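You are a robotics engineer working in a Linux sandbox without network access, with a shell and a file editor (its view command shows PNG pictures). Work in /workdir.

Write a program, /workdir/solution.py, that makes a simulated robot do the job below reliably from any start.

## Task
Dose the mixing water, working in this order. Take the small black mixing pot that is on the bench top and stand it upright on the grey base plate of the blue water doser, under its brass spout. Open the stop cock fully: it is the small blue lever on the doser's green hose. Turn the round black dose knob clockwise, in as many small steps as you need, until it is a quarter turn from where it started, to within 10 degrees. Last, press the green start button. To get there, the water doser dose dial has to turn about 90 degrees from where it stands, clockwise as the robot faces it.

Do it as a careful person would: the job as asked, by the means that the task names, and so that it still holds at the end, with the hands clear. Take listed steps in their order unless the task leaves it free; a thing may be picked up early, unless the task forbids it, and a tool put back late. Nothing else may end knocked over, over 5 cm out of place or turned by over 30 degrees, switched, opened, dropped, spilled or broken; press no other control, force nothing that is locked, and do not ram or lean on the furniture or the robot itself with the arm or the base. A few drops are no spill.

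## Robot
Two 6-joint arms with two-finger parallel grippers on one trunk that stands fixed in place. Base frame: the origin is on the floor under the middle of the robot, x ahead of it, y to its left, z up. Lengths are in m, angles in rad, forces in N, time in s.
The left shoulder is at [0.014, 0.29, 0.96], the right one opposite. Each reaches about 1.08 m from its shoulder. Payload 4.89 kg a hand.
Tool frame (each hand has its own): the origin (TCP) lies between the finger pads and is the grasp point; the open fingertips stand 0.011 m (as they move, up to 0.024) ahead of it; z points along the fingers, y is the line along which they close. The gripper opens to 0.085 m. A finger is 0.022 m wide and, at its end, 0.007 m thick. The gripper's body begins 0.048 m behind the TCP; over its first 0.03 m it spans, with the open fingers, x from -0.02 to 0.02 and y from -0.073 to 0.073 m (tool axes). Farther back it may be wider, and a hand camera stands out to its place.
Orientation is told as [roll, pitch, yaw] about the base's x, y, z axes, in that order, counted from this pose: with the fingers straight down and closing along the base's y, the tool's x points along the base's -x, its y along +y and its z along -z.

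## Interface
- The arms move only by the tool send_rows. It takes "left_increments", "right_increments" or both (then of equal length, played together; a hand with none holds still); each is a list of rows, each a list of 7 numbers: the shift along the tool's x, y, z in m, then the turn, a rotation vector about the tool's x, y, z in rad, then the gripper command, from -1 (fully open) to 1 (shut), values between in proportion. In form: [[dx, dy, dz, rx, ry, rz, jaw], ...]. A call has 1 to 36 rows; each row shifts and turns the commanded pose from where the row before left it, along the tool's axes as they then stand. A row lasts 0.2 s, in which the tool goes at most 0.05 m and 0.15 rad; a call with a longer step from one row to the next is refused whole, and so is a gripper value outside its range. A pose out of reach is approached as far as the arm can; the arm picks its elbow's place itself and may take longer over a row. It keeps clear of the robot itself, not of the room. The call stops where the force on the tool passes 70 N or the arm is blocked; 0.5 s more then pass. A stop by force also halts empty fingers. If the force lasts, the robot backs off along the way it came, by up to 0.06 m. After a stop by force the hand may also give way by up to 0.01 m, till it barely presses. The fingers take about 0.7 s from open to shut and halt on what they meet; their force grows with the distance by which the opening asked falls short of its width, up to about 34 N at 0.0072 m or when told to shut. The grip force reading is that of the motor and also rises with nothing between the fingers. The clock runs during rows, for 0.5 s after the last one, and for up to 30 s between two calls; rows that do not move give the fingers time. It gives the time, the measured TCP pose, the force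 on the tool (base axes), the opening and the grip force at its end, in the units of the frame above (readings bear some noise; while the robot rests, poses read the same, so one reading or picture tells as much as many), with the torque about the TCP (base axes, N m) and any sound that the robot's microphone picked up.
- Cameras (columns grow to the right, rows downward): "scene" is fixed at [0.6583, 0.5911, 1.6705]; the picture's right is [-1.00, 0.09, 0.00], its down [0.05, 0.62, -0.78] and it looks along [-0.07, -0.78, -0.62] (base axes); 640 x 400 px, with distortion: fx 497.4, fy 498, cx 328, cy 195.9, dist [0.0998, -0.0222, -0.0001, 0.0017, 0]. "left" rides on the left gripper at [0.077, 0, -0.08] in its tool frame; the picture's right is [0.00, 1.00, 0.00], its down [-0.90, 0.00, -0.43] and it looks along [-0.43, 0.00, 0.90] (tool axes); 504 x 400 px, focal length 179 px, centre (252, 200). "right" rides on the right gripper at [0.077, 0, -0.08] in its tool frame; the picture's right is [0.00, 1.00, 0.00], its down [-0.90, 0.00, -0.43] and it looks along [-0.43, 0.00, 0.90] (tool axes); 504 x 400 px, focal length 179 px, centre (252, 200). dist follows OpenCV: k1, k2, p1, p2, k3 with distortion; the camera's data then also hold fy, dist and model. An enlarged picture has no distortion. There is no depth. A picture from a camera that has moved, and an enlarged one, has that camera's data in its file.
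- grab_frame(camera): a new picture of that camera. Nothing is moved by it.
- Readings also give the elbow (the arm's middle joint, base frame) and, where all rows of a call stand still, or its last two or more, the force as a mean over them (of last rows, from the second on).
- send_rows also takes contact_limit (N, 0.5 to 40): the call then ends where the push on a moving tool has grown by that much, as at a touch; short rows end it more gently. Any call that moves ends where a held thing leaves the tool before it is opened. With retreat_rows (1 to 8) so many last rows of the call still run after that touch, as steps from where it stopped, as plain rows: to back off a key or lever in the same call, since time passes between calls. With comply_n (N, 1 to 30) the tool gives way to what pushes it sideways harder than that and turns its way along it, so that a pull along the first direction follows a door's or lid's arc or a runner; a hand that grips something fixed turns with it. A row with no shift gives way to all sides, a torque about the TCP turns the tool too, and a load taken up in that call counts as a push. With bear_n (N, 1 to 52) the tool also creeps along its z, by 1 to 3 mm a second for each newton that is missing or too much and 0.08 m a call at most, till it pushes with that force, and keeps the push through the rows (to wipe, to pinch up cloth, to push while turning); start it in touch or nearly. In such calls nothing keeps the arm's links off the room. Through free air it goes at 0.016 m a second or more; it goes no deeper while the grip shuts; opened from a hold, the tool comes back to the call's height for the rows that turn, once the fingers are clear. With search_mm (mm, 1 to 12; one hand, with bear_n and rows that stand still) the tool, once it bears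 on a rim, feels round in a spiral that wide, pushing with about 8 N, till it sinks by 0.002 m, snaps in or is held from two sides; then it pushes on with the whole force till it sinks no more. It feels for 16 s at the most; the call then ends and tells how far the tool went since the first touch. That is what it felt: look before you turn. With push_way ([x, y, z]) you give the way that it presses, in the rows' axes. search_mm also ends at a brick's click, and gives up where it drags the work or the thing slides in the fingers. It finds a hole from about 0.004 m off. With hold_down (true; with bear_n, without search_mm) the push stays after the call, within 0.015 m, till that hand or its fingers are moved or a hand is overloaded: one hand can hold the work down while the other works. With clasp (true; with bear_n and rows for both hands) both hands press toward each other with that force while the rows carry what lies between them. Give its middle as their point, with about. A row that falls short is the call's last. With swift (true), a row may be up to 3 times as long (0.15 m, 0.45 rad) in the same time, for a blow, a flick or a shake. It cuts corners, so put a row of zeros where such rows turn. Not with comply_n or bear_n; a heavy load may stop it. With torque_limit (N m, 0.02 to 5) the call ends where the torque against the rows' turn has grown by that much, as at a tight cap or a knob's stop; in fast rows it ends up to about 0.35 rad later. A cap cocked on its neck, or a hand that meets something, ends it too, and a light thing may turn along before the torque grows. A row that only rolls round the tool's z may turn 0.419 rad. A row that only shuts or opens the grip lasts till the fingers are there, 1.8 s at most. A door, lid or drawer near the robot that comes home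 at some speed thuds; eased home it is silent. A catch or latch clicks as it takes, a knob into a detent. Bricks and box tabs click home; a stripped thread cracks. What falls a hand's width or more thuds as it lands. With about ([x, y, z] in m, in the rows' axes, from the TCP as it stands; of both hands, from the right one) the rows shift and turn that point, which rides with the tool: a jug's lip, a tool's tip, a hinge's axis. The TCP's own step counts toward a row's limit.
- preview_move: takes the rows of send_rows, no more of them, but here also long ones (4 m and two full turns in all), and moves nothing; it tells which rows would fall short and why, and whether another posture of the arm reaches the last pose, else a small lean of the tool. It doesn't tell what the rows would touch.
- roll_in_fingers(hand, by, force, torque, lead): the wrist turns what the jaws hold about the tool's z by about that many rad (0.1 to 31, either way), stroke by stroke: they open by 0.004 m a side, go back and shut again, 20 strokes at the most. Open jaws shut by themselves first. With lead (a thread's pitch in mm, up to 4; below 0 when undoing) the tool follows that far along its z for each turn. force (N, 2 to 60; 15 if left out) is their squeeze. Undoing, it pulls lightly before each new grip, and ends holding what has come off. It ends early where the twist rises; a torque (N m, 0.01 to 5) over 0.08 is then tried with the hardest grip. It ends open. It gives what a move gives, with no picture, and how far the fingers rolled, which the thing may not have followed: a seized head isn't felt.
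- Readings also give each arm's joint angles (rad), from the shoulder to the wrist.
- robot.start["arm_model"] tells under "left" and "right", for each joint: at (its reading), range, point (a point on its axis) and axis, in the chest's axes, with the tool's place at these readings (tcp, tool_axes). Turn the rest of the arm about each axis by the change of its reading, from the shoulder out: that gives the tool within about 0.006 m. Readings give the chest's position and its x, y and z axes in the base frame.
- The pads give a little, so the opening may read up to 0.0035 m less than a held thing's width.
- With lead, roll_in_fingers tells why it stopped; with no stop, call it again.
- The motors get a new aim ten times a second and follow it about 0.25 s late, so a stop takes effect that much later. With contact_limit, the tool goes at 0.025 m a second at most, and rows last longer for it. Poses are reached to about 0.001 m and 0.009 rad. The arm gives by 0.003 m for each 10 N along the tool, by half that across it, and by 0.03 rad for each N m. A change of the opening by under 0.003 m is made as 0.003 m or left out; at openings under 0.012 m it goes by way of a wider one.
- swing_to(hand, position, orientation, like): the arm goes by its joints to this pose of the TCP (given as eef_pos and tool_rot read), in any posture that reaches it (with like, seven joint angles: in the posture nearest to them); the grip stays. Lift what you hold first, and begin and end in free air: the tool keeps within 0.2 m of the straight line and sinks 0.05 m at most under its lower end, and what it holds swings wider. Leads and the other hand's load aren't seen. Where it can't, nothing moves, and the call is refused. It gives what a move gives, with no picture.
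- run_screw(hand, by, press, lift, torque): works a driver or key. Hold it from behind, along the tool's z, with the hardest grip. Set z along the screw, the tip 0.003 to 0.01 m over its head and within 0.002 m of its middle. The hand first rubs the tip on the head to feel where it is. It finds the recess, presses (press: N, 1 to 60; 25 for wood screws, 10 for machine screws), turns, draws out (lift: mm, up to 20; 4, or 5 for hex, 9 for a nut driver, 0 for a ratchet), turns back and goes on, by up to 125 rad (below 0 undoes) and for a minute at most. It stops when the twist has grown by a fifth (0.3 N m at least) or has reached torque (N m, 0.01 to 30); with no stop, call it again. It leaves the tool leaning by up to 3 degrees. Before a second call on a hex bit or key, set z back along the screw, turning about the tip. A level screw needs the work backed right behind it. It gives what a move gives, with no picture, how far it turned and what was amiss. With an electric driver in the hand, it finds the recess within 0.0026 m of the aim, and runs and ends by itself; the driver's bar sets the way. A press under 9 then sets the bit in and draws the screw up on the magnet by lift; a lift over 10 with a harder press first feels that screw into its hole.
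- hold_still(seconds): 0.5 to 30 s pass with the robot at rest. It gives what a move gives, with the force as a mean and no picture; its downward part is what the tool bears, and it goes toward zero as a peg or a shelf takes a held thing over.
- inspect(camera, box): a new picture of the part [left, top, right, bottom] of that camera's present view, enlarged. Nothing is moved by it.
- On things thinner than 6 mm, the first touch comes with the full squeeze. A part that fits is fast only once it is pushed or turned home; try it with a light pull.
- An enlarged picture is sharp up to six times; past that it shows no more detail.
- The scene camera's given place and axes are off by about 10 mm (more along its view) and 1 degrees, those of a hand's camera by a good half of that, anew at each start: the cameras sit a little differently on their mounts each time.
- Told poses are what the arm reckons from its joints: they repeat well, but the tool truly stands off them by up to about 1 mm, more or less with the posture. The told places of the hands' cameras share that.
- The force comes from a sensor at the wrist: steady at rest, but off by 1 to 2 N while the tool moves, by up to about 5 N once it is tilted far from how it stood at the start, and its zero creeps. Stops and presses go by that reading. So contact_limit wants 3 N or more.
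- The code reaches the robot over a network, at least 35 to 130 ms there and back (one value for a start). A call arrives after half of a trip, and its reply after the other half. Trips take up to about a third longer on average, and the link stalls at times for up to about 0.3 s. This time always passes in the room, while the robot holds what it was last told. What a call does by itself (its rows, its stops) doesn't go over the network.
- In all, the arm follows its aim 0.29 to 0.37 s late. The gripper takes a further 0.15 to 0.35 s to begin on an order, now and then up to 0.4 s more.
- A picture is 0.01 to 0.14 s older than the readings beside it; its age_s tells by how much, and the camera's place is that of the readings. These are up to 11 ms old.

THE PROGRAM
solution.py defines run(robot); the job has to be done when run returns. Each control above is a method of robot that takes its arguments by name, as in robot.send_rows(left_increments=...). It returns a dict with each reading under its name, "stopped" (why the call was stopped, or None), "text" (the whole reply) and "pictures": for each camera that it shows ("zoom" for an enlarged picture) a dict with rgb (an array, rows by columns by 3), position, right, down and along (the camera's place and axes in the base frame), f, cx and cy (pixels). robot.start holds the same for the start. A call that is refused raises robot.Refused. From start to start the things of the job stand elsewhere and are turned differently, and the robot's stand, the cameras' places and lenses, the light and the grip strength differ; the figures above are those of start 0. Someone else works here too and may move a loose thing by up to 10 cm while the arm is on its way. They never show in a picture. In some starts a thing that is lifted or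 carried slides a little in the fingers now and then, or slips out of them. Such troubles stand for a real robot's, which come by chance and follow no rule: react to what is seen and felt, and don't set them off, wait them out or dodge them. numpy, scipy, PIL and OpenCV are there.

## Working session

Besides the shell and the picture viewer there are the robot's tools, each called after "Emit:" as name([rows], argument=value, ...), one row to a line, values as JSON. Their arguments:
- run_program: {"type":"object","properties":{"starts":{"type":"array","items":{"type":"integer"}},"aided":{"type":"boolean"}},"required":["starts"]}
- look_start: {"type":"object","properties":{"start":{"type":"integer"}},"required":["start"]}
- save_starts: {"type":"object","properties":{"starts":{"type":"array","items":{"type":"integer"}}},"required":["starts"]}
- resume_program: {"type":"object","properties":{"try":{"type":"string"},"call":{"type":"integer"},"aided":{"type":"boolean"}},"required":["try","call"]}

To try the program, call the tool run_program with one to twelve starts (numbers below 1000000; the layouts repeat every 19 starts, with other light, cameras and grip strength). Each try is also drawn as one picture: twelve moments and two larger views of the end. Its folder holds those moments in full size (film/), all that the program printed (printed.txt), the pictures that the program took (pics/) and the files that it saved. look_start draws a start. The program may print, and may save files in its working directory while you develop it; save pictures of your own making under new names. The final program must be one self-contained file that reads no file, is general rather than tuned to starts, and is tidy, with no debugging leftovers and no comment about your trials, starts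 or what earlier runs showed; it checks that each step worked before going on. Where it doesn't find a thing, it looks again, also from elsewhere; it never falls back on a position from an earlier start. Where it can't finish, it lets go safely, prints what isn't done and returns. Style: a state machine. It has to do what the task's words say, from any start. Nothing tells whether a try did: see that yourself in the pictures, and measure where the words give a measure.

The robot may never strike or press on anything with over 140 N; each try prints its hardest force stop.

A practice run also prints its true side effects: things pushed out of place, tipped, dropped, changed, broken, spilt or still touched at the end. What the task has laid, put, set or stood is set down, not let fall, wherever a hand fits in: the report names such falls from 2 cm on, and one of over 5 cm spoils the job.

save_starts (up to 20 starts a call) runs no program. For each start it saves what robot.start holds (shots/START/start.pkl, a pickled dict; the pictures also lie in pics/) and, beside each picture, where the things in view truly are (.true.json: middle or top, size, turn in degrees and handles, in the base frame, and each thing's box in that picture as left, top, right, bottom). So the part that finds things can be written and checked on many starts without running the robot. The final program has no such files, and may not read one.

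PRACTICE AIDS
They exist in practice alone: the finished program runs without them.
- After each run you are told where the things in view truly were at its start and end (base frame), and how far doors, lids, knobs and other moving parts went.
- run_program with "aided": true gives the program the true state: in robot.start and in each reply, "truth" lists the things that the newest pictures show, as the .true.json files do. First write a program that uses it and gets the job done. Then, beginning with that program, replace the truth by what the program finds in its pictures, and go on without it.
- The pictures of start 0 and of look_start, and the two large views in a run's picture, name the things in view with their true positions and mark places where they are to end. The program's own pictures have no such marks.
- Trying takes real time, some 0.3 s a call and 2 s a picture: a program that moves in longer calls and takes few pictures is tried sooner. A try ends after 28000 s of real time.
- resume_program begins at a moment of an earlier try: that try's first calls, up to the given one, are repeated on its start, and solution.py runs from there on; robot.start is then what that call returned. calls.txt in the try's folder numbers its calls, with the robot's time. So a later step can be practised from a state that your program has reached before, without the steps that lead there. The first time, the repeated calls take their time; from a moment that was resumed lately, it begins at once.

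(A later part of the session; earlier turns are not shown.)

View /workdir/dev/m_scene0.png

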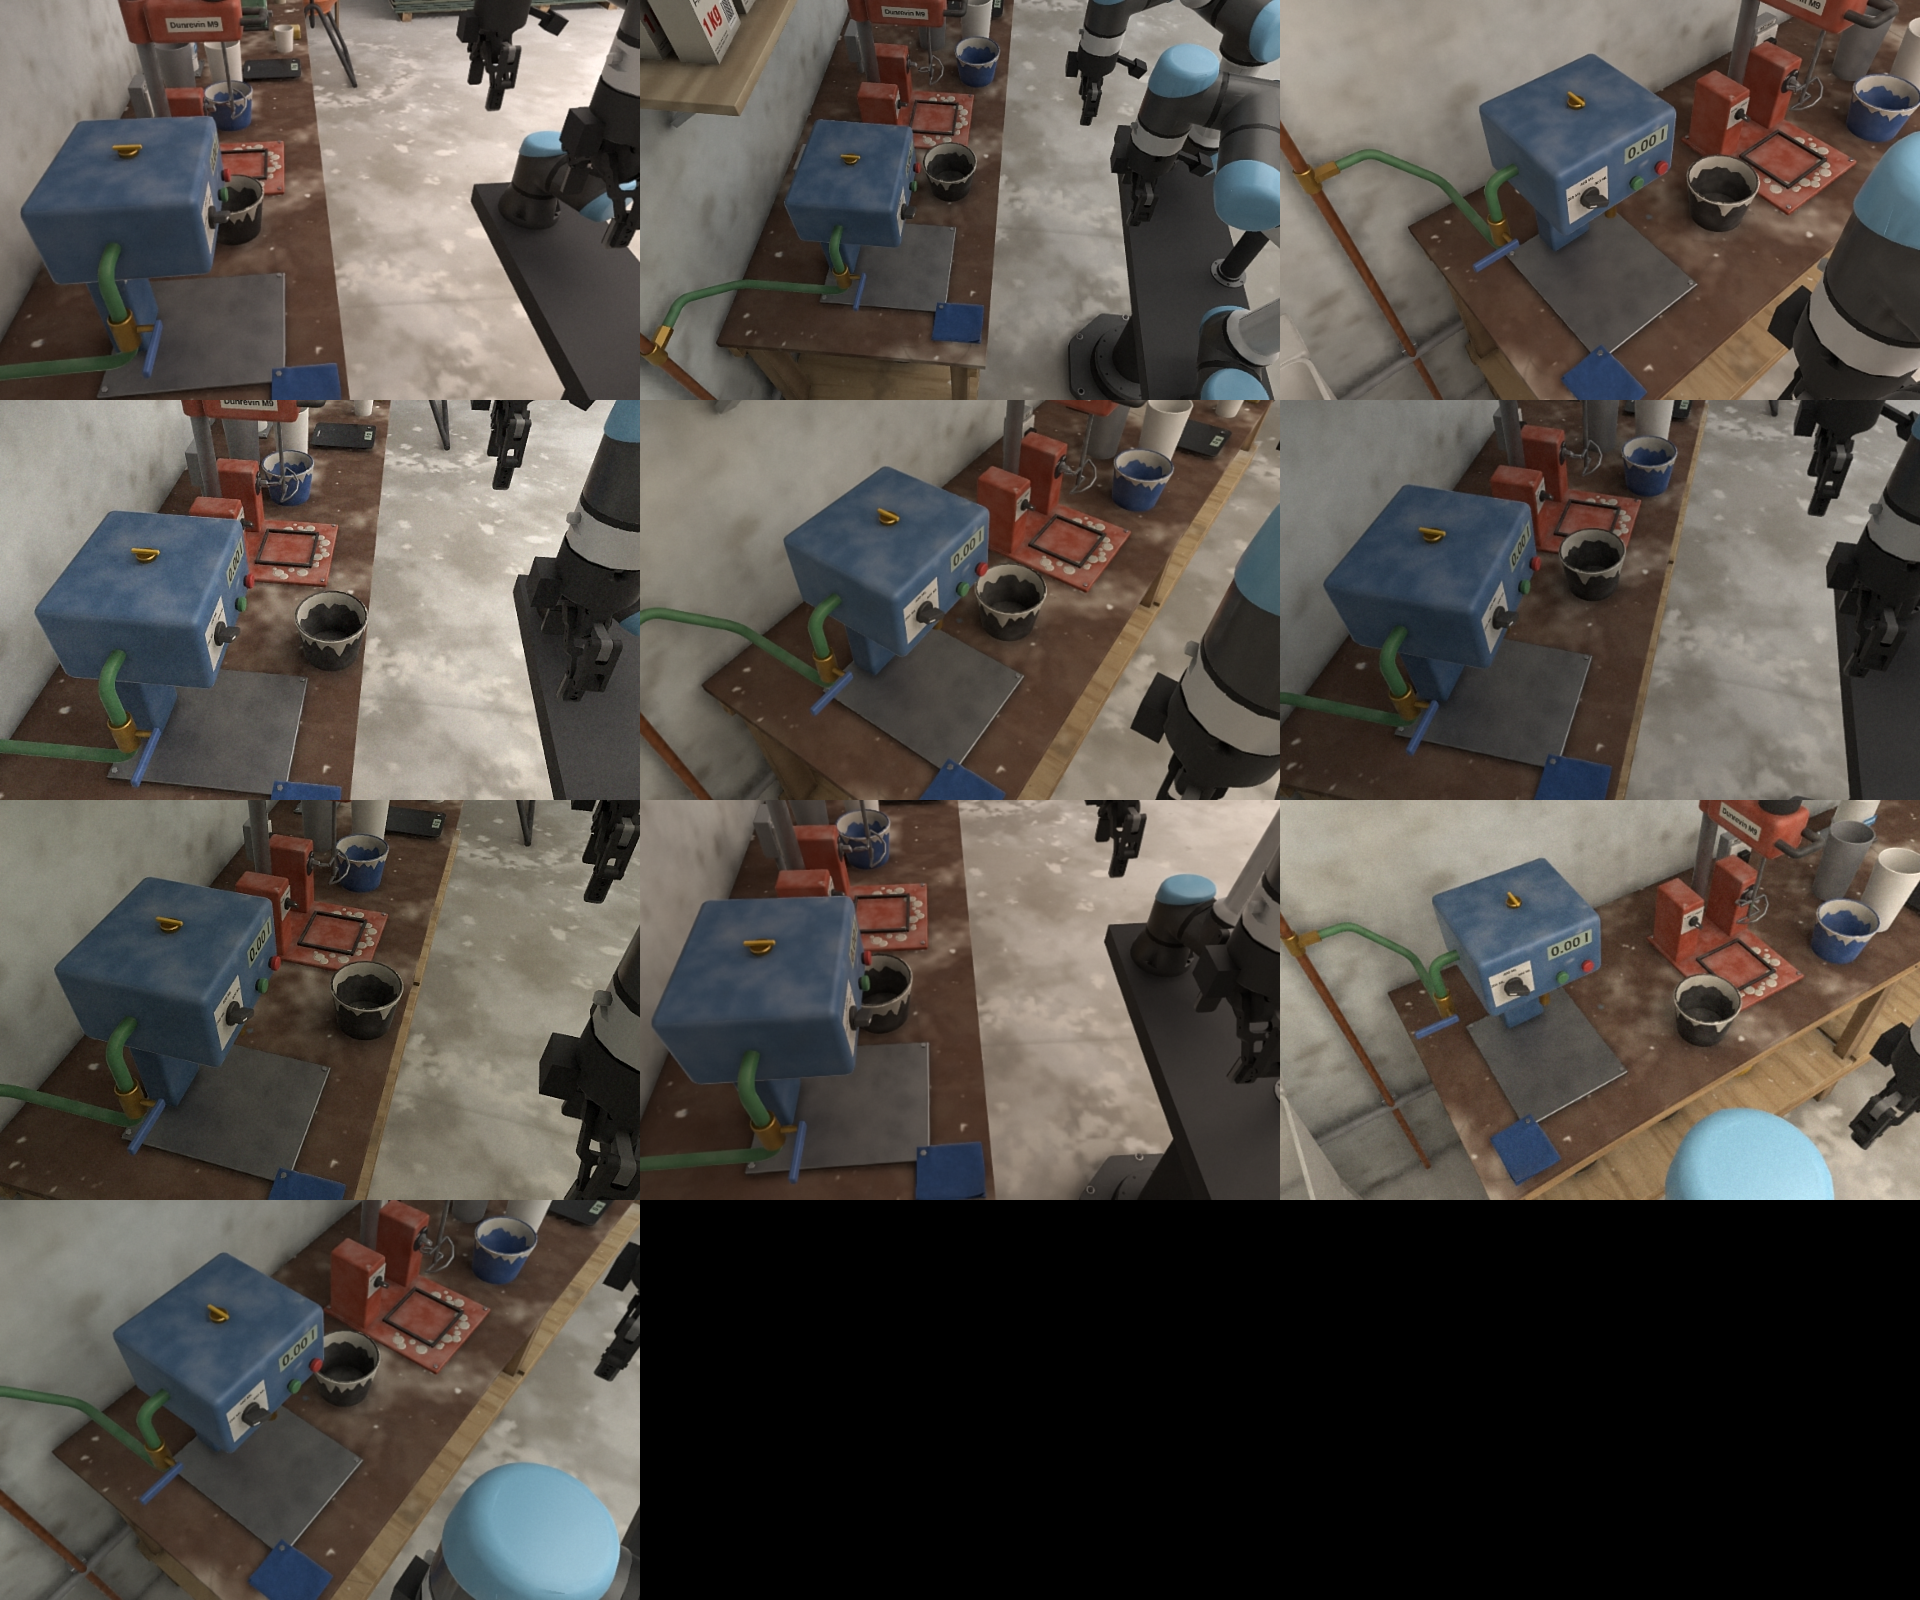

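View /workdir/dev/m_scene1.png

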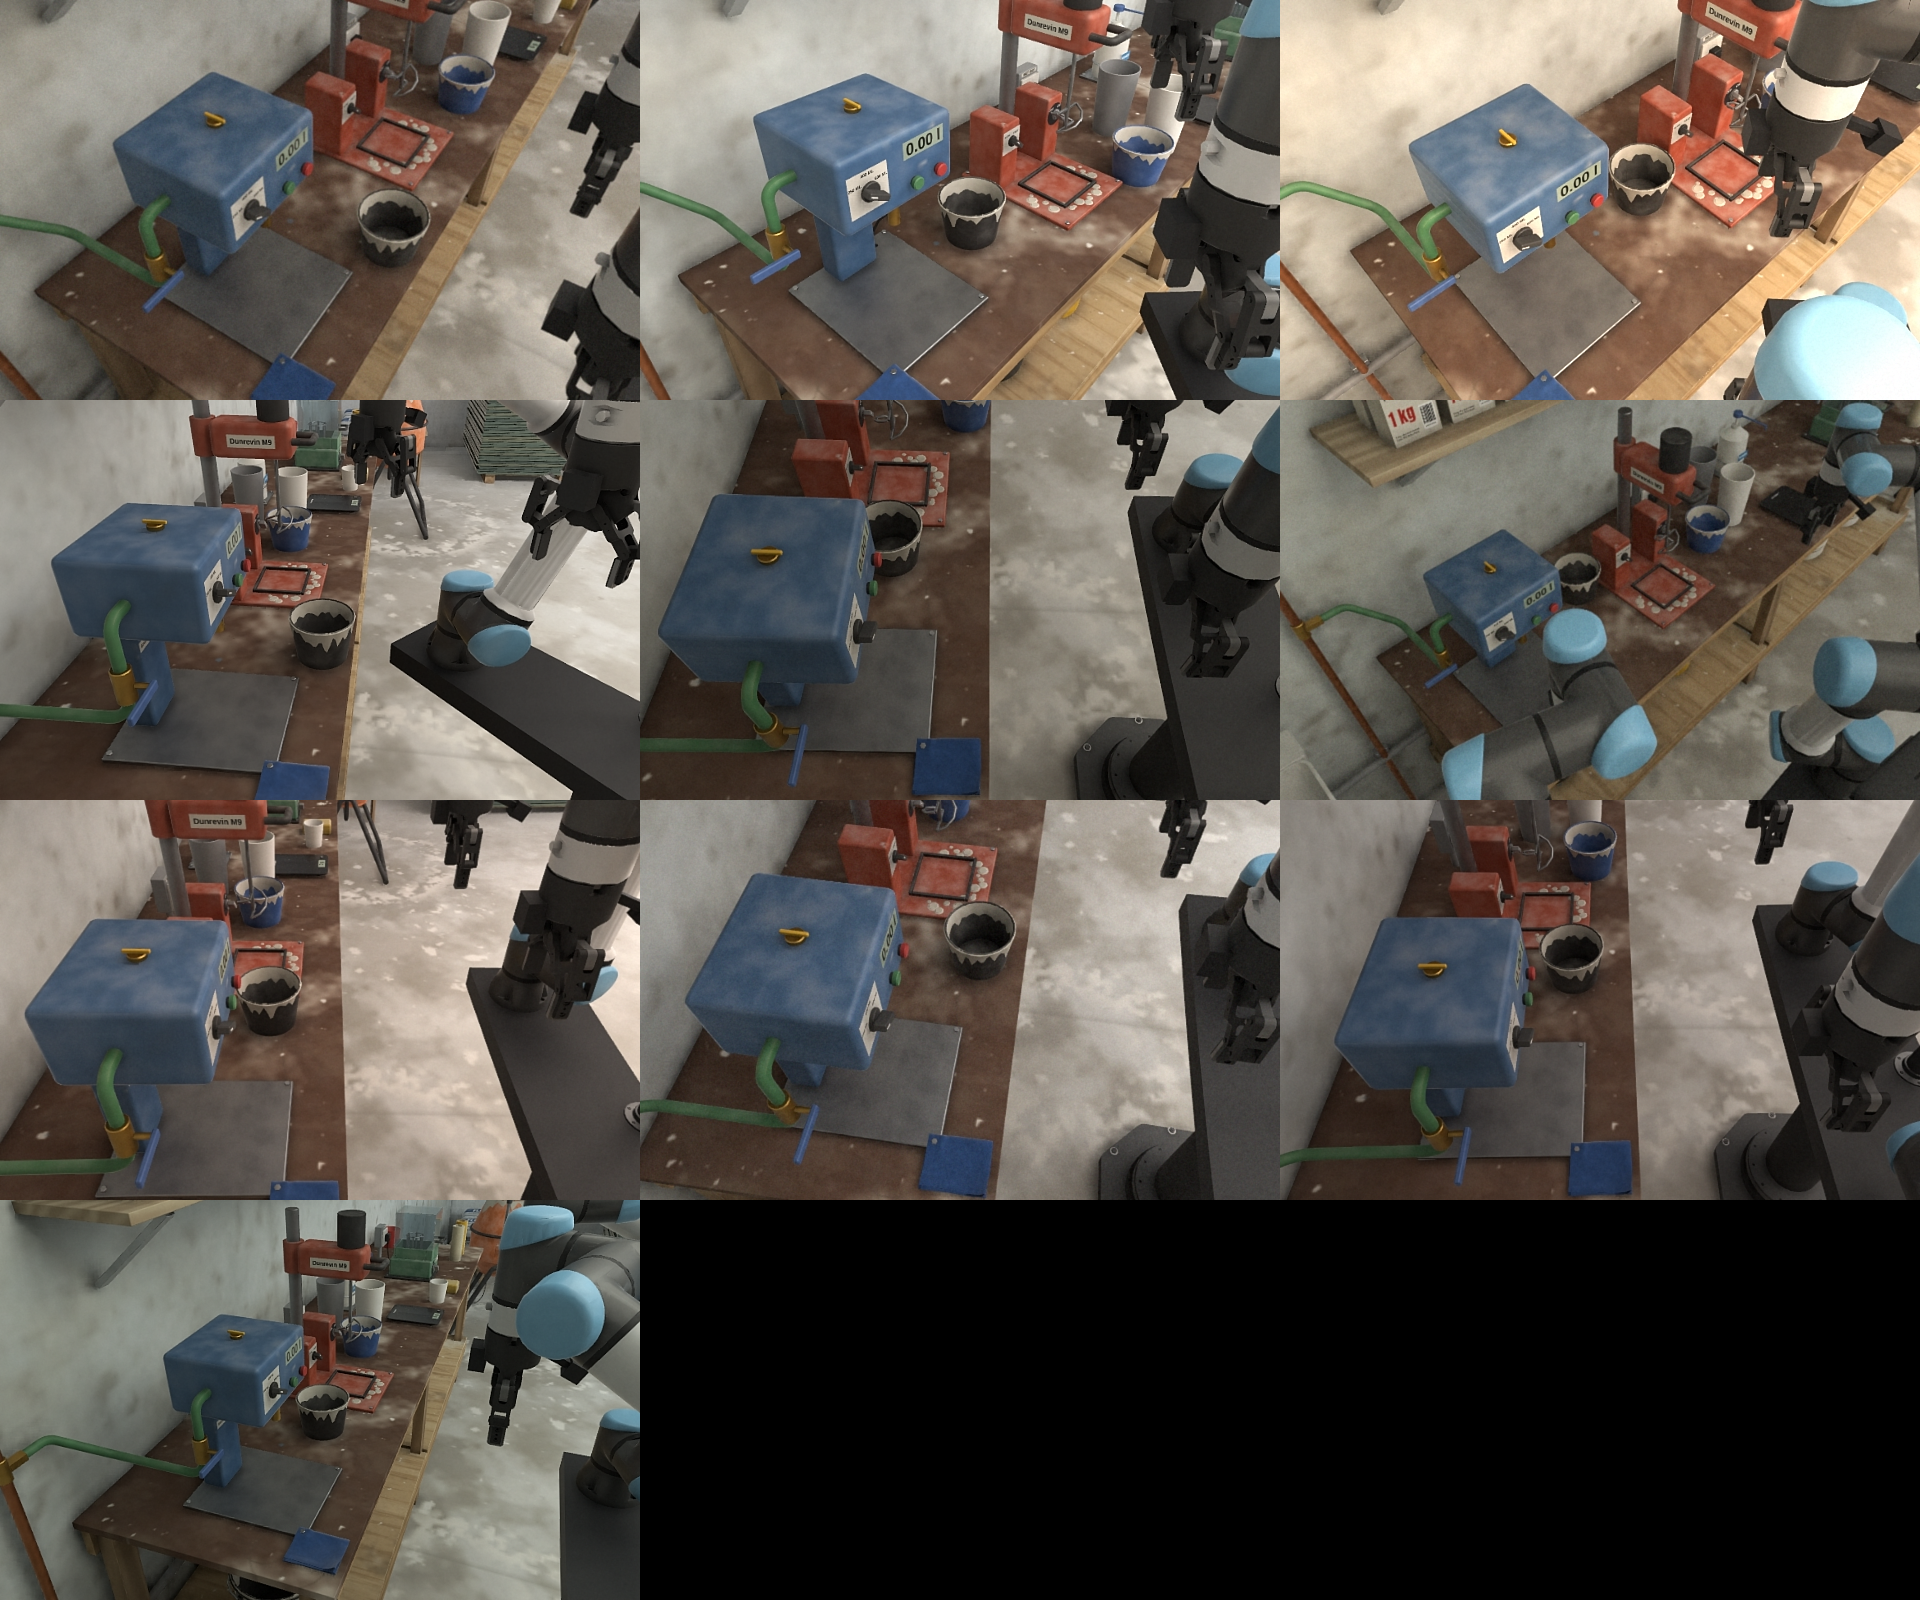

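View /workdir/dev/m_right1.png

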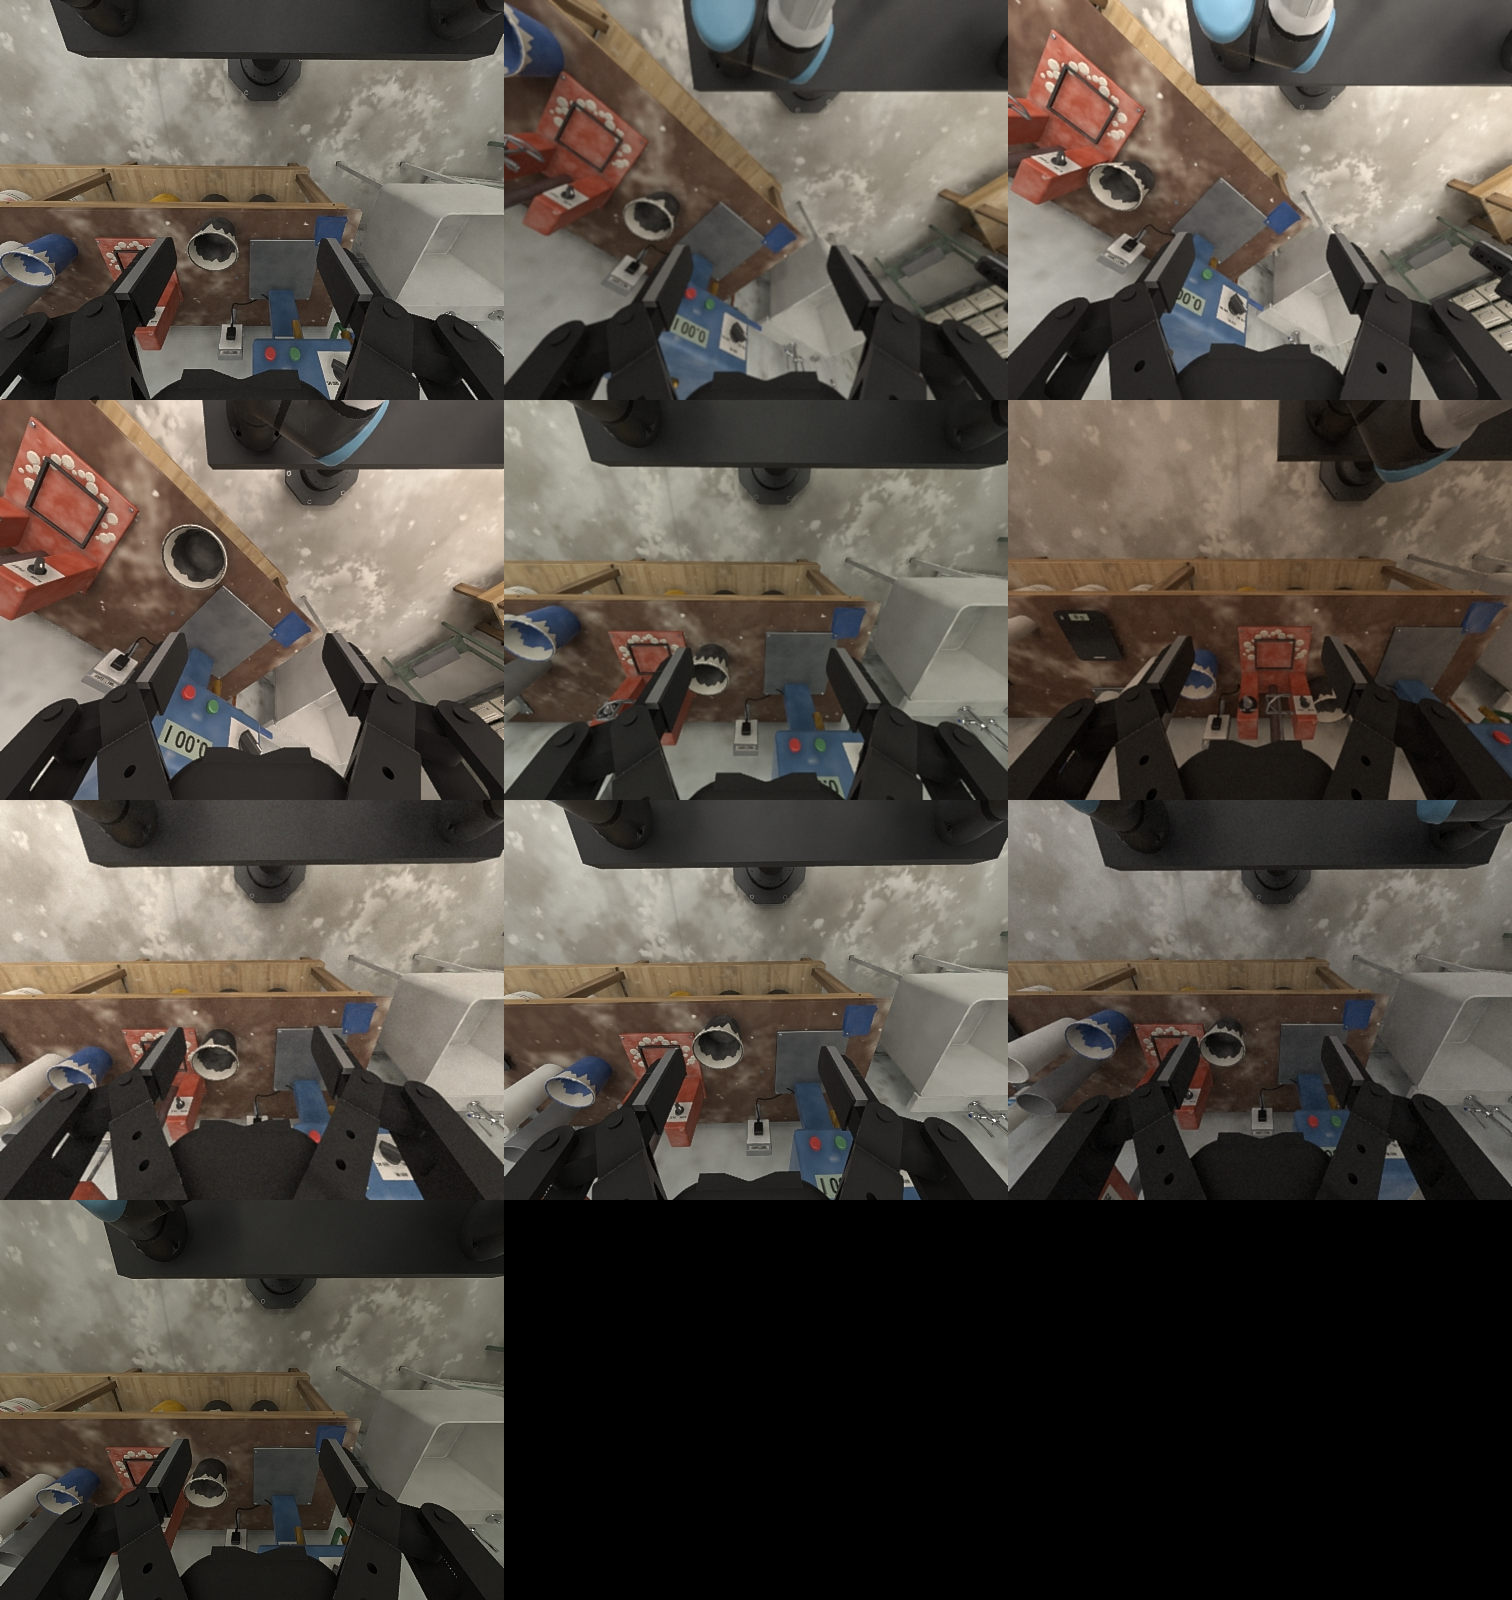

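Emit:
look_start(start=15)

```text
clock: 0.0
left_eef_pos: [0.3451, 0.1772, 1.3565]
left_tool_rot: [0.0, -0.002, -0.002]
left_wrist_force: [0.0, 0.0, 0.0]
left_ft_torque: [0.0, 0.0, 0.0]
left_opening: 0.0852
left_grasp_force: 0.1
left_joint angles: [0.34, -0.178, 0.0, 1.152, 0.977, 1.573, 0.339]
left_elbow: [-0.0131, 0.438, 1.3781]
right_eef_pos: [0.3821, -0.6032, 1.3097]
right_tool_rot: [0.0, 0.0, 0.0]
right_wrist_force: [0.0, 0.0, 0.0]
right_ft_torque: [0.0, 0.0, 0.0]
right_opening: 0.0852
right_grasp_force: 0.0
right_joint angles: [-0.887, -0.244, 0.0, 1.34, 1.096, 1.571, -0.887]
right_elbow: [-0.0, -0.336, 1.3719]
chest position: [-0.0001, 0.0, 0.96]
chest axes: [[1.0, -0.0004, 0.0], [0.0004, 1.0, 0.0], [0.0, 0.0, 1.0]]
pictures: runs/002_start15/pics/000_scene.png, runs/002_start15/pics/000_right.png, runs/002_start15/pics/000_left.png
```

```bash
cd /workdir; cat > dev/mounts.py <<'E'
import pickle,numpy as np
from scipy.spatial.transform import Rotation as Ro
np.set_printoptions(precision=3,suppress=True,linewidth=200)
R0=np.diag([-1.,1,-1])
for s in range(20):
    d=pickle.load(open(f'shots/{s}/start.pkl','rb'))
    o=[s]
    for h in ['left','right']:
        R=Ro.from_euler('xyz',d[h+'_tool_rot']).as_matrix()@R0; p=np.array(d[h+'_eef_pos']); c=d['pictures'][h]
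        o+=[R.T@(c['position']-p),R.T@c['along'],c['f'],'dist' in c]
    print(*o,d['pictures']['scene']['f'])
E
python3 dev/mounts.py; ls runs runs/*
```

```text
0 [ 0.078  0.    -0.079] [-0.43  -0.002  0.903] 178.7 False [ 0.077 -0.    -0.081] [-0.43  -0.001  0.903] 178.7 False 497.4
1 [ 0.077  0.    -0.08 ] [-0.43  -0.     0.903] 178.7 False [ 0.077 -0.    -0.081] [-0.429  0.     0.903] 178.7 False 535.5
2 [ 0.077  0.    -0.079] [-0.43  -0.002  0.903] 178.7 False [ 0.078  0.    -0.08 ] [-0.43  -0.001  0.903] 178.7 False 535.5
3 [ 0.076 -0.    -0.076] [-0.431 -0.     0.902] 178.7 False [ 0.077 -0.    -0.08 ] [-0.431 -0.001  0.903] 178.7 False 535.5
4 [ 0.077  0.    -0.079] [-0.432 -0.001  0.902] 178.7 False [ 0.077 -0.    -0.08 ] [-0.431 -0.001  0.902] 178.7 False 535.5
5 [ 0.077 -0.    -0.079] [-0.432  0.001  0.902] 178.7 False [ 0.076  0.    -0.081] [-0.431  0.     0.902] 178.7 False 535.5
6 [ 0.078 -0.    -0.079] [-0.431 -0.     0.902] 178.7 False [ 0.077 -0.    -0.08 ] [-0.431  0.     0.902] 178.7 False 535.5
7 [ 0.076  0.    -0.079] [-0.43   0.002  0.903] 178.7 False [ 0.077  0.    -0.08 ] [-0.431  0.003  0.902] 178.7 False 519.7
8 [ 0.077  0.    -0.079] [-0.431  0.001  0.902] 178.7 False [ 0.077  0.    -0.08 ] [-0.431  0.001  0.902] 178.7 False 535.5
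9 [ 0.077  0.001 -0.079] [-0.43  -0.002  0.903] 178.7 False [ 0.077  0.    -0.08 ] [-0.431 -0.     0.902] 178.7 False 535.5
10 [ 0.077  0.001 -0.08 ] [-0.43   0.     0.903] 178.7 False [ 0.077 -0.    -0.08 ] [-0.43   0.001  0.903] 178.7 False 535.5
11 [ 0.077 -0.    -0.08 ] [-0.43   0.     0.903] 178.7 False [ 0.077  0.    -0.08 ] [-0.431 -0.001  0.902] 178.7 False 535.5
12 [ 0.077  0.    -0.079] [-0.431 -0.001  0.902] 178.7 False [ 0.077  0.    -0.08 ] [-0.431  0.     0.902] 178.7 False 535.5
13 [ 0.077  0.    -0.08 ] [-0.431  0.     0.902] 178.7 False [ 0.077  0.    -0.08 ] [-0.431  0.001  0.902] 178.7 False 498.2
14 [ 0.077  0.001 -0.079] [-0.429  0.001  0.903] 178.7 False [ 0.077 -0.    -0.081] [-0.43   0.001  0.903] 178.7 False 522.8
15 [ 0.077 -0.    -0.079] [-0.43   0.001  0.903] 178.7 False [ 0.077 -0.    -0.08 ] [-0.43  -0.001  0.903] 178.7 False 535.5
16 [ 0.076  0.    -0.079] [-0.43  -0.002  0.903] 178.7 False [ 0.077 -0.    -0.08 ] [-0.43  -0.001  0.903] 178.7 False 509.0
17 [ 0.076 -0.    -0.079] [-0.429  0.     0.903] 178.7 False [ 0.077  0.    -0.08 ] [-0.428 -0.     0.904] 178.7 False 535.5
18 [ 0.077 -0.    -0.08 ] [-0.431  0.     0.902] 178.7 False [ 0.077  0.    -0.08 ] [-0.43  -0.002  0.903] 178.7 False 488.8
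19 [ 0.077  0.    -0.08 ] [-0.43  -0.     0.903] 178.7 False [ 0.077  0.    -0.08 ] [-0.429 -0.001  0.903] 178.7 False 535.5
runs:
002_start15

runs/002_start15:
pics
```

```bash
cd /workdir; cat > dev/explib.py <<'E'
import numpy as np, pickle, time
from scipy.spatial.transform import Rotation as Ro
np.set_printoptions(precision=4,suppress=True,linewidth=200)
R0=np.diag([-1.,1,-1])
def rotv(v): return Ro.from_rotvec(np.asarray(v,float)).as_matrix()
def Rz(a): return rotv([0,0,a])
def Ry(a): return rotv([0,a,0])
def Rx(a): return rotv([a,0,0])
def toolR(yaw,tilt,roll=0): return Rz(yaw)@Ry(-tilt)@R0@Rz(roll)
class Bot:
    def __init__(s,robot):
        s.r=robot; s.last=robot.start; s.jaw={'left':-1,'right':-1}; s.shots=[]
    def pose(s,h):
        return np.array(s.last[h+'_eef_pos']),Ro.from_euler('xyz',s.last[h+'_tool_rot']).as_matrix()@R0
    def rows(s,h,p,R,step=0.04,astep=0.12,start=None):
        p0,Ra=start or s.pose(h)
        w=Ro.from_matrix(Ra.T@R).as_rotvec(); n=max(1,int(np.ceil(max(np.linalg.norm(p-p0)/step,np.linalg.norm(w)/astep))))
        return [list((Ra@rotv(w*i/n)).T@(p-p0)/n)+list(w/n)+[s.jaw[h]] for i in range(n)]
    def send(s,h,rows,**k):
        for i in range(0,len(rows),36):
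            s.last=s.r.send_rows(**{h+'_increments':[[float(x) for x in r] for r in rows[i:i+36]]},**k)
            if s.last['stopped']: print('STOP',s.last['stopped']); break
        return s.last
    def move(s,h,p,R,step=0.04,astep=0.12,**k):
        p=np.asarray(p,float)
        s.send(h,s.rows(h,p,R,step,astep),**k)
        q,Q=s.pose(h)
        print(h,'at',q,'err',(q-p)*1000,np.degrees(Ro.from_matrix(R.T@Q).as_rotvec()),'F',s.last[h+'_wrist_force'],'T',s.last[h+'_ft_torque'],'open',s.last[h+'_opening'],s.last[h+'_grasp_force'],'q',s.last[h+'_joint angles'],'t',s.last['clock'])
    def grip(s,h,w):
        s.jaw[h]=float(np.clip(1-2*w/0.085,-1,1))
        s.send(h,[[0]*6+[s.jaw[h]]]); print('grip',s.last[h+'_opening'],s.last[h+'_grasp_force'],s.last[h+'_wrist_force'],s.last[h+'_ft_torque'],'t',s.last['clock'])
    def shot(s,cam,box=None,tag=''):
        r=s.r.grab_frame(camera=cam) if box is None else s.r.inspect(camera=cam,box=[int(b) for b in box])
        pic=r['pictures'][cam if box is None else 'zoom']
        s.shots.append(dict(tag=tag,cam=cam,box=box,pic=pic,pose=s.pose(cam) if cam!='scene' else None))
        return pic
    def save(s,name='shots.pkl'): pickle.dump(s.shots,open(name,'wb'))
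def truth(start):
    return {t['name']:t for t in start['truth']} if isinstance(start['truth'],list) else {t['name']:t for t in start['truth']['things']}
def project(pic,P):
    d=np.asarray(P)-pic['position']; z=d@pic['along']
    return np.stack([pic['cx']+pic['f']*(d@pic['right'])/z,pic['cy']+pic['f']*(d@pic['down'])/z],-1)
E
cat > dev/e1.py <<'E'
def run(robot):
    import os
    print(os.getcwd()); print(robot.start.keys()); print([a for a in dir(robot) if not a.startswith('_')])
    b=Bot(robot); T=truth(robot.start)
    o=np.array(T['doser stand']['top']); o[2]=0; yaw=np.radians(T['doser stand']['yaw']-180); D=lambda *v:o+Rz(yaw)@np.array(v,float)
    b.move('left',[0.35,0.45,1.3],toolR(0,0))
    b.move('right',D(-0.35,-0.1,1.25),toolR(yaw,np.radians(65)))
    print(b.last['text']); print(b.last.keys(), b.last['pictures'].keys())
    p=b.shot('right'); 
    b.move('right',D(-0.2,0.0,1.2),toolR(yaw,np.radians(65)))
    p=b.shot('right'); 
    p=b.shot('right',[152,100,352,260]); print({k:(v if k!='rgb' else v.shape) for k,v in p.items()})
    c=project(p,D(-0.03,0.068,1.2))
    p0=b.shots[-2]['pic']
    c=project(p0,D(-0.03,0.068,1.2)); p=b.shot('right',[c[0]-40,c[1]-40,c[0]+40,c[1]+40]); print({k:(v if k!='rgb' else v.shape) for k,v in p.items()})
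    b.move('right',D(-0.2,0.0,1.05),toolR(yaw,np.radians(55)))
    p=b.shot('right'); p=b.shot('right',[100,50,400,300])
    b.move('right',D(-0.25,-0.2,1.15),toolR(yaw,np.radians(45)))
    p=b.shot('right'); p=b.shot('right',[100,50,400,300])
    b.move('left',D(-0.15,0.25,1.15),toolR(yaw,np.radians(65)))
    p=b.shot('left'); p=b.shot('left',[100,50,400,300])
    b.shot('scene',[0,100,300,400])
    b.save()
E
cat dev/explib.py dev/e1.py > solution.py
```

```text
(no output)
```

Emit:
run_program(starts=[0], aided=true)

```text
start 0: the program ran to its end; ended at 14 s after 17 calls; force stops 0; side effects: none; picture: runs/003_start0/film.png
truly, at the start (base frame, m): mixing pot middle [0.828, -0.346, 0.915], turned 53.0 degrees; doser stand top [0.83, -0.05, 0.872], turned 180.0 degrees; water doser stop cock middle [0.878, 0.148, 1.09], turned to 0.0 degrees (shut 0.0, open 90.0); water doser dose dial middle [0.787, 0.018, 1.2], turned to 0.0 degrees (shut 0.0, open 120.0); water doser start button middle [0.79, -0.075, 1.17], slid to -0.0 (shut 0.0, open 0.005); water doser stop button middle [0.79, -0.13, 1.17], slid to -0.0 (shut 0.0, open 0.005)
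truly, at the end (base frame, m): mixing pot middle [0.828, -0.346, 0.915], turned 53.0 degrees; doser stand top [0.83, -0.05, 0.872], turned 180.0 degrees; water doser stop cock middle [0.878, 0.148, 1.09], turned to 0.0 degrees (shut 0.0, open 90.0); water doser dose dial middle [0.787, 0.018, 1.2], turned to 0.0 degrees (shut 0.0, open 120.0); water doser start button middle [0.79, -0.075, 1.17], slid to -0.0 (shut 0.0, open 0.005); water doser stop button middle [0.79, -0.13, 1.17], slid to -0.0 (shut 0.0, open 0.005); cotton rag middle [0.677, 0.1, 0.864], its own corners [[0.736, 0.149, 0.861], [0.731, 0.149, 0.863], [0.73, 0.151, 0.864], [0.735, 0.143, 0.866]], 26% lying open; water doser motor valve middle [0.91, -0.05, 1.277], turned to 0.0 degrees (shut 0.0, open 90.0); plaster mixer paddle middle [0.83, -0.6, 1.104], turned to 0.0 degrees (shut 0.0, open 360.0); plaster mixer speed dial middle [0.906, -0.508, 1.01], turned to 0.0 degrees (shut 0.0, open 90.0)
truly, parts that move: water doser stop cock turns from 0 (shut) to 90 (open) degrees: 0 at the start, 0 to 0 on the way, 0 at the end; water doser dose dial turns from 0 (shut) to 120 (open) degrees: 0 at the start, 0 to 0 on the way, 0 at the end; water doser start button slides from 0 (shut) to 5 (open) mm: -0 at the start, -0 to -0 on the way, -0 at the end; water doser stop button slides from 0 (shut) to 5 (open) mm: -0 at the start, -0 to -0 on the way, -0 at the end; water doser motor valve turns from 0 (shut) to 90 (open) degrees: 0 at the start, 0 to 0 on the way, 0 at the end; plaster mixer paddle turns from 0 (shut) to 360 (open) degrees: 0 at the start, 0 to 0 on the way, 0 at the end; plaster mixer speed dial turns from 0 (shut) to 90 (open) degrees: 0 at the start, 0 to 0 on the way, 0 at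 the end
s: [0.3488, 0.4498, 1.2994]
left_tool_rot: [0.0, 0.0, -0.002]
left_wrist_force: [0.9, -0.5, -0.6]
left_ft_torque: [0.05, 0.14, -0.02]
left_opening: 0.0851
left_grasp_force: 0.1
left_joint angles: [-0.583, -0.442, 0.0, 1.485, 1.045, 1.571, -0.583]
left_elbow: [-0.0878, 0.314, 1.3439]
right_eef_pos: [0.4803, -0.1496, 1.2507]
right_tool_rot: [-0.002, -1.131, 0.007]
right_wrist_force: [0.7, 0.2, 1.4]
right_ft_torque: [0.0, 0.21, -0.01]
right_opening: 0.0851
right_grasp_force: 0.0
right_joint angles: [0.518, -0.281, 0.0, 2.117, 2.911, 2.032, 0.236]
right_elbow: [-0.0459, -0.472, 1.3679]
right joints allow a turn about the tool's z of: [2.793, -3.142]
chest position: [0.0001, -0.0001, 0.96]
chest axes: [[1.0, 0.0, 0.0], [0.0, 1.0, 0.0], [0.0, 0.0, 1.0]]
dict_keys(['stopped', 'text', 'clock', 'left_eef_pos', 'left_tool_rot', 'left_wrist_force', 'left_ft_torque', 'left_opening', 'left_grasp_force', 'left_joint angles', 'left_elbow', 'right_eef_pos', 'right_tool_rot', 'right_wrist_force', 'right_ft_torque', 'right_opening', 'right_grasp_force', 'right_joint angles', 'right_elbow', "right joints allow a turn about the tool's z of", 'chest position', 'chest axes', 'truth', 'pictures']) dict_keys([])
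right at [ 0.6308 -0.0501  1.199 ] err [ 0.8 -0.1 -1. ] [ 0.2758 -0.0879  0.0485] F [0.5, 0.6, 1.7] T [-0.02, 0.23, -0.06] open 0.0851 0.1 q [0.548, 0.209, 0.0, 1.789, 3.072, 2.068, 0.253] t 6.9
{'position': array([ 0.526 , -0.0497,  1.1629]), 'right': array([ 0.0045,  1.    , -0.0039]), 'down': array([-0.0124,  0.004 ,  0.9999]), 'along': array([ 0.9999, -0.0045,  0.0125]), 'f': 446.7, 'cx': 252.0, 'cy': 250.0, 'age_s': 0.025, 'rgb': (400, 504, 3)}
{'position': array([ 0.5259, -0.0498,  1.163 ]), 'right': array([ 0.0045,  1.    , -0.0039]), 'down': array([-0.0128,  0.0039,  0.9999]), 'along': array([ 0.9999, -0.0045,  0.0129]), 'f': 893.4, 'cx': 32.0, 'cy': 90.0, 'age_s': 0.038, 'rgb': (400, 504, 3)}
right at [ 0.6296 -0.0504  1.0509] err [-0.4 -0.4  0.9] [-0.166  -0.291   0.1627] F [0.8, 0.7, 1.8] T [-0.04, 0.29, -0.05] open 0.0851 0.1 q [0.524, 0.339, 0.0, 1.923, 3.159, 1.993, 0.321] t 8.7
right at [ 0.5799 -0.2498  1.1502] err [-0.1  0.2  0.2] [-0.2768 -0.0916 -0.162 ] F [1.3, 0.6, 0.5] T [-0.06, 0.17, -0.06] open 0.0851 0.1 q [0.099, -0.183, 0.0, 2.086, 2.686, 1.639, 0.068] t 10.8
left at [0.6817 0.2013 1.1501] err [1.7 1.3 0.1] [-0.3364  0.0832 -0.2912] F [-1.2, 2.1, 0.6] T [-0.14, 0.0, -0.24] open 0.0851 0.1 q [0.204, 0.162, 0.0, 1.993, 3.279, 1.763, 0.093] t 14.0
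```

```bash
cd /workdir; ls -R runs/003_start0; cat runs/003_start0/calls.txt; head -c 2500 runs/003_start0/printed.txt
```

```text
runs/003_start0:
calls.txt
film
film.png
pics
printed.txt
shots.pkl
solution.py

runs/003_start0/film:
00_0s.png
01_0s.png
02_7s.png
03_7s.png
04_7s.png
05_7s.png
06_14s.png
07_14s.png
08_14s.png
09_14s.png
10_14s.png
11_14s.png

runs/003_start0/pics:
000_left.json
000_left.png
000_right.json
000_right.png
000_scene.json
000_scene.png
003_right.json
003_right.png
006_right.json
006_right.png
007_zoom.json
007_zoom.png
008_zoom.json
008_zoom.png
010_right.json
010_right.png
011_zoom.json
011_zoom.png
013_right.json
013_right.png
014_zoom.json
014_zoom.png
017_left.json
017_left.png
018_zoom.json
018_zoom.png
019_zoom.json
019_zoom.png
1 2.1 s send_rows
2 4.8 s send_rows
3 4.9 s grab_frame
4 6.9 s send_rows
5 7.0 s grab_frame
6 7.1 s inspect
7 7.2 s inspect
8 8.7 s send_rows
9 8.8 s grab_frame
10 8.8 s inspect
11 10.8 s send_rows
12 10.8 s grab_frame
13 10.9 s inspect
14 14.0 s send_rows
15 14.1 s grab_frame
16 14.2 s inspect
17 14.2 s inspect
/workdir/runs/003_start0
dict_keys(['stopped', 'text', 'clock', 'left_eef_pos', 'left_tool_rot', 'left_wrist_force', 'left_ft_torque', 'left_opening', 'left_grasp_force', 'left_joint angles', 'left_elbow', 'right_eef_pos', 'right_tool_rot', 'right_wrist_force', 'right_ft_torque', 'right_opening', 'right_grasp_force', 'right_joint angles', 'right_elbow', 'chest position', 'chest axes', 'truth', 'pictures', 'arm_model'])
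['Refused', 'start']
left at [0.3486 0.4497 1.2995] err [-1.4 -0.3 -0.5] [ 0.2866 -0.1143  0.1149] F [0.4, 0.3, -0.3] T [-0.04, 0.07, -0.01] open 0.0851 0.0 q [-0.586, -0.442, 0.0, 1.485, 1.042, 1.566, -0.588] t 2.1
right at [ 0.4803 -0.1496  1.2507] err [0.3 0.4 0.7] [-0.2486  0.1983 -0.1703] F [0.7, 0.2, 1.4] T [0.0, 0.21, -0.01] open 0.0851 0.0 q [0.518, -0.281, 0.0, 2.117, 2.911, 2.032, 0.236] t 4.8
clock: 4.8
left_eef_pos: [0.3488, 0.4498, 1.2994]
left_tool_rot: [0.0, 0.0, -0.002]
left_wrist_force: [0.9, -0.5, -0.6]
left_ft_torque: [0.05, 0.14, -0.02]
left_opening: 0.0851
left_grasp_force: 0.1
left_joint angles: [-0.583, -0.442, 0.0, 1.485, 1.045, 1.571, -0.583]
left_elbow: [-0.0878, 0.314, 1.3439]
right_eef_pos: [0.4803, -0.1496, 1.2507]
right_tool_rot: [-0.002, -1.131, 0.007]
right_wrist_force: [0.7, 0.2, 1.4]
right_ft_torque: [0.0, 0.21, -0.01]
right_opening: 0.0851
right_grasp_force: 0.0
right_joint angles: [0.518, -0.281, 0.0, 2.117, 2.911, 2.032, 0.236]
right_elbow: [-0.0459, -0.472, 1.3679]
right joints allow a turn about the tool's z of: [2.793, -3.142]
chest position: [0.0001, -0.0001, 0.96]
chest axes: [[1.0, 0.0, 0.0], [0.0, 1.0, 0.0], [0.0, 0.0, 1.0]]
dict_keys(['stopped', 'text', 'clock', 'left_eef_pos', 'left_tool_rot', 'left_wrist_force', 'left_ft_torque', 'left_opening', 'left_grasp_force', 'left_joint angles', 'left_elbow', 'right_eef_pos', 'right_tool_rot', 'right_wrist_force', 'right_ft_torque', 'right_opening', 'right_grasp_force', 'right_joint angles', 'right_elbow', "right joints allow a turn about the tool's z of", 'chest position', 'chest axes', 'truth', 'pictures']) dict_keys([])
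right at [ 0.6308 -0.0501  1.199 ] err [ 0.8 -0.1 -1. ] [ 0.2758 -0.0879  0.0485] F [0.5, 0.6, 1.7] T [-0.02, 0.23, -0.06] open 0.0851 0.1 q [0.548, 0.209, 0.0, 1.789, 3.072, 2.068, 0.253] t 6.9
{'position': array([ 0.526 , -0.0497,  1.1629]), 'right': array([ 0.0045,  1.    , -0.0039]), 'down': array([-0.0124,  0.004 ,  0.9999]), 'along': array([ 0.9999, -0.0045,  0.0125]), 'f': 446.7, 'cx': 252.0, 'cy': 250.0, 'age_s': 0.025, 'rgb': (
```

```bash
cd /workdir; cat > dev/mont.py <<'E'
import sys
from PIL import Image,ImageDraw
out=sys.argv[1]; n=int(sys.argv[2]); fs=sys.argv[3:]
ims=[Image.open(f).convert('RGB') for f in fs]
w=max(i.size[0] for i in ims);h=max(i.size[1] for i in ims)
M=Image.new('RGB',(w*n,h*((len(ims)+n-1)//n)))
for i,im in enumerate(ims):
    ImageDraw.Draw(im).text((3,3),'/'.join(fs[i].split('/')[-3::2]),fill=(255,255,0))
    M.paste(im,((i%n)*w,(i//n)*h))
M.save(out)
E
python3 dev/mont.py dev/m.png 3 $(ls runs/003_start0/pics/*.png | grep -v 000_ | tail -n +2 | grep -v 017_left)
```

```text
(no output)
```

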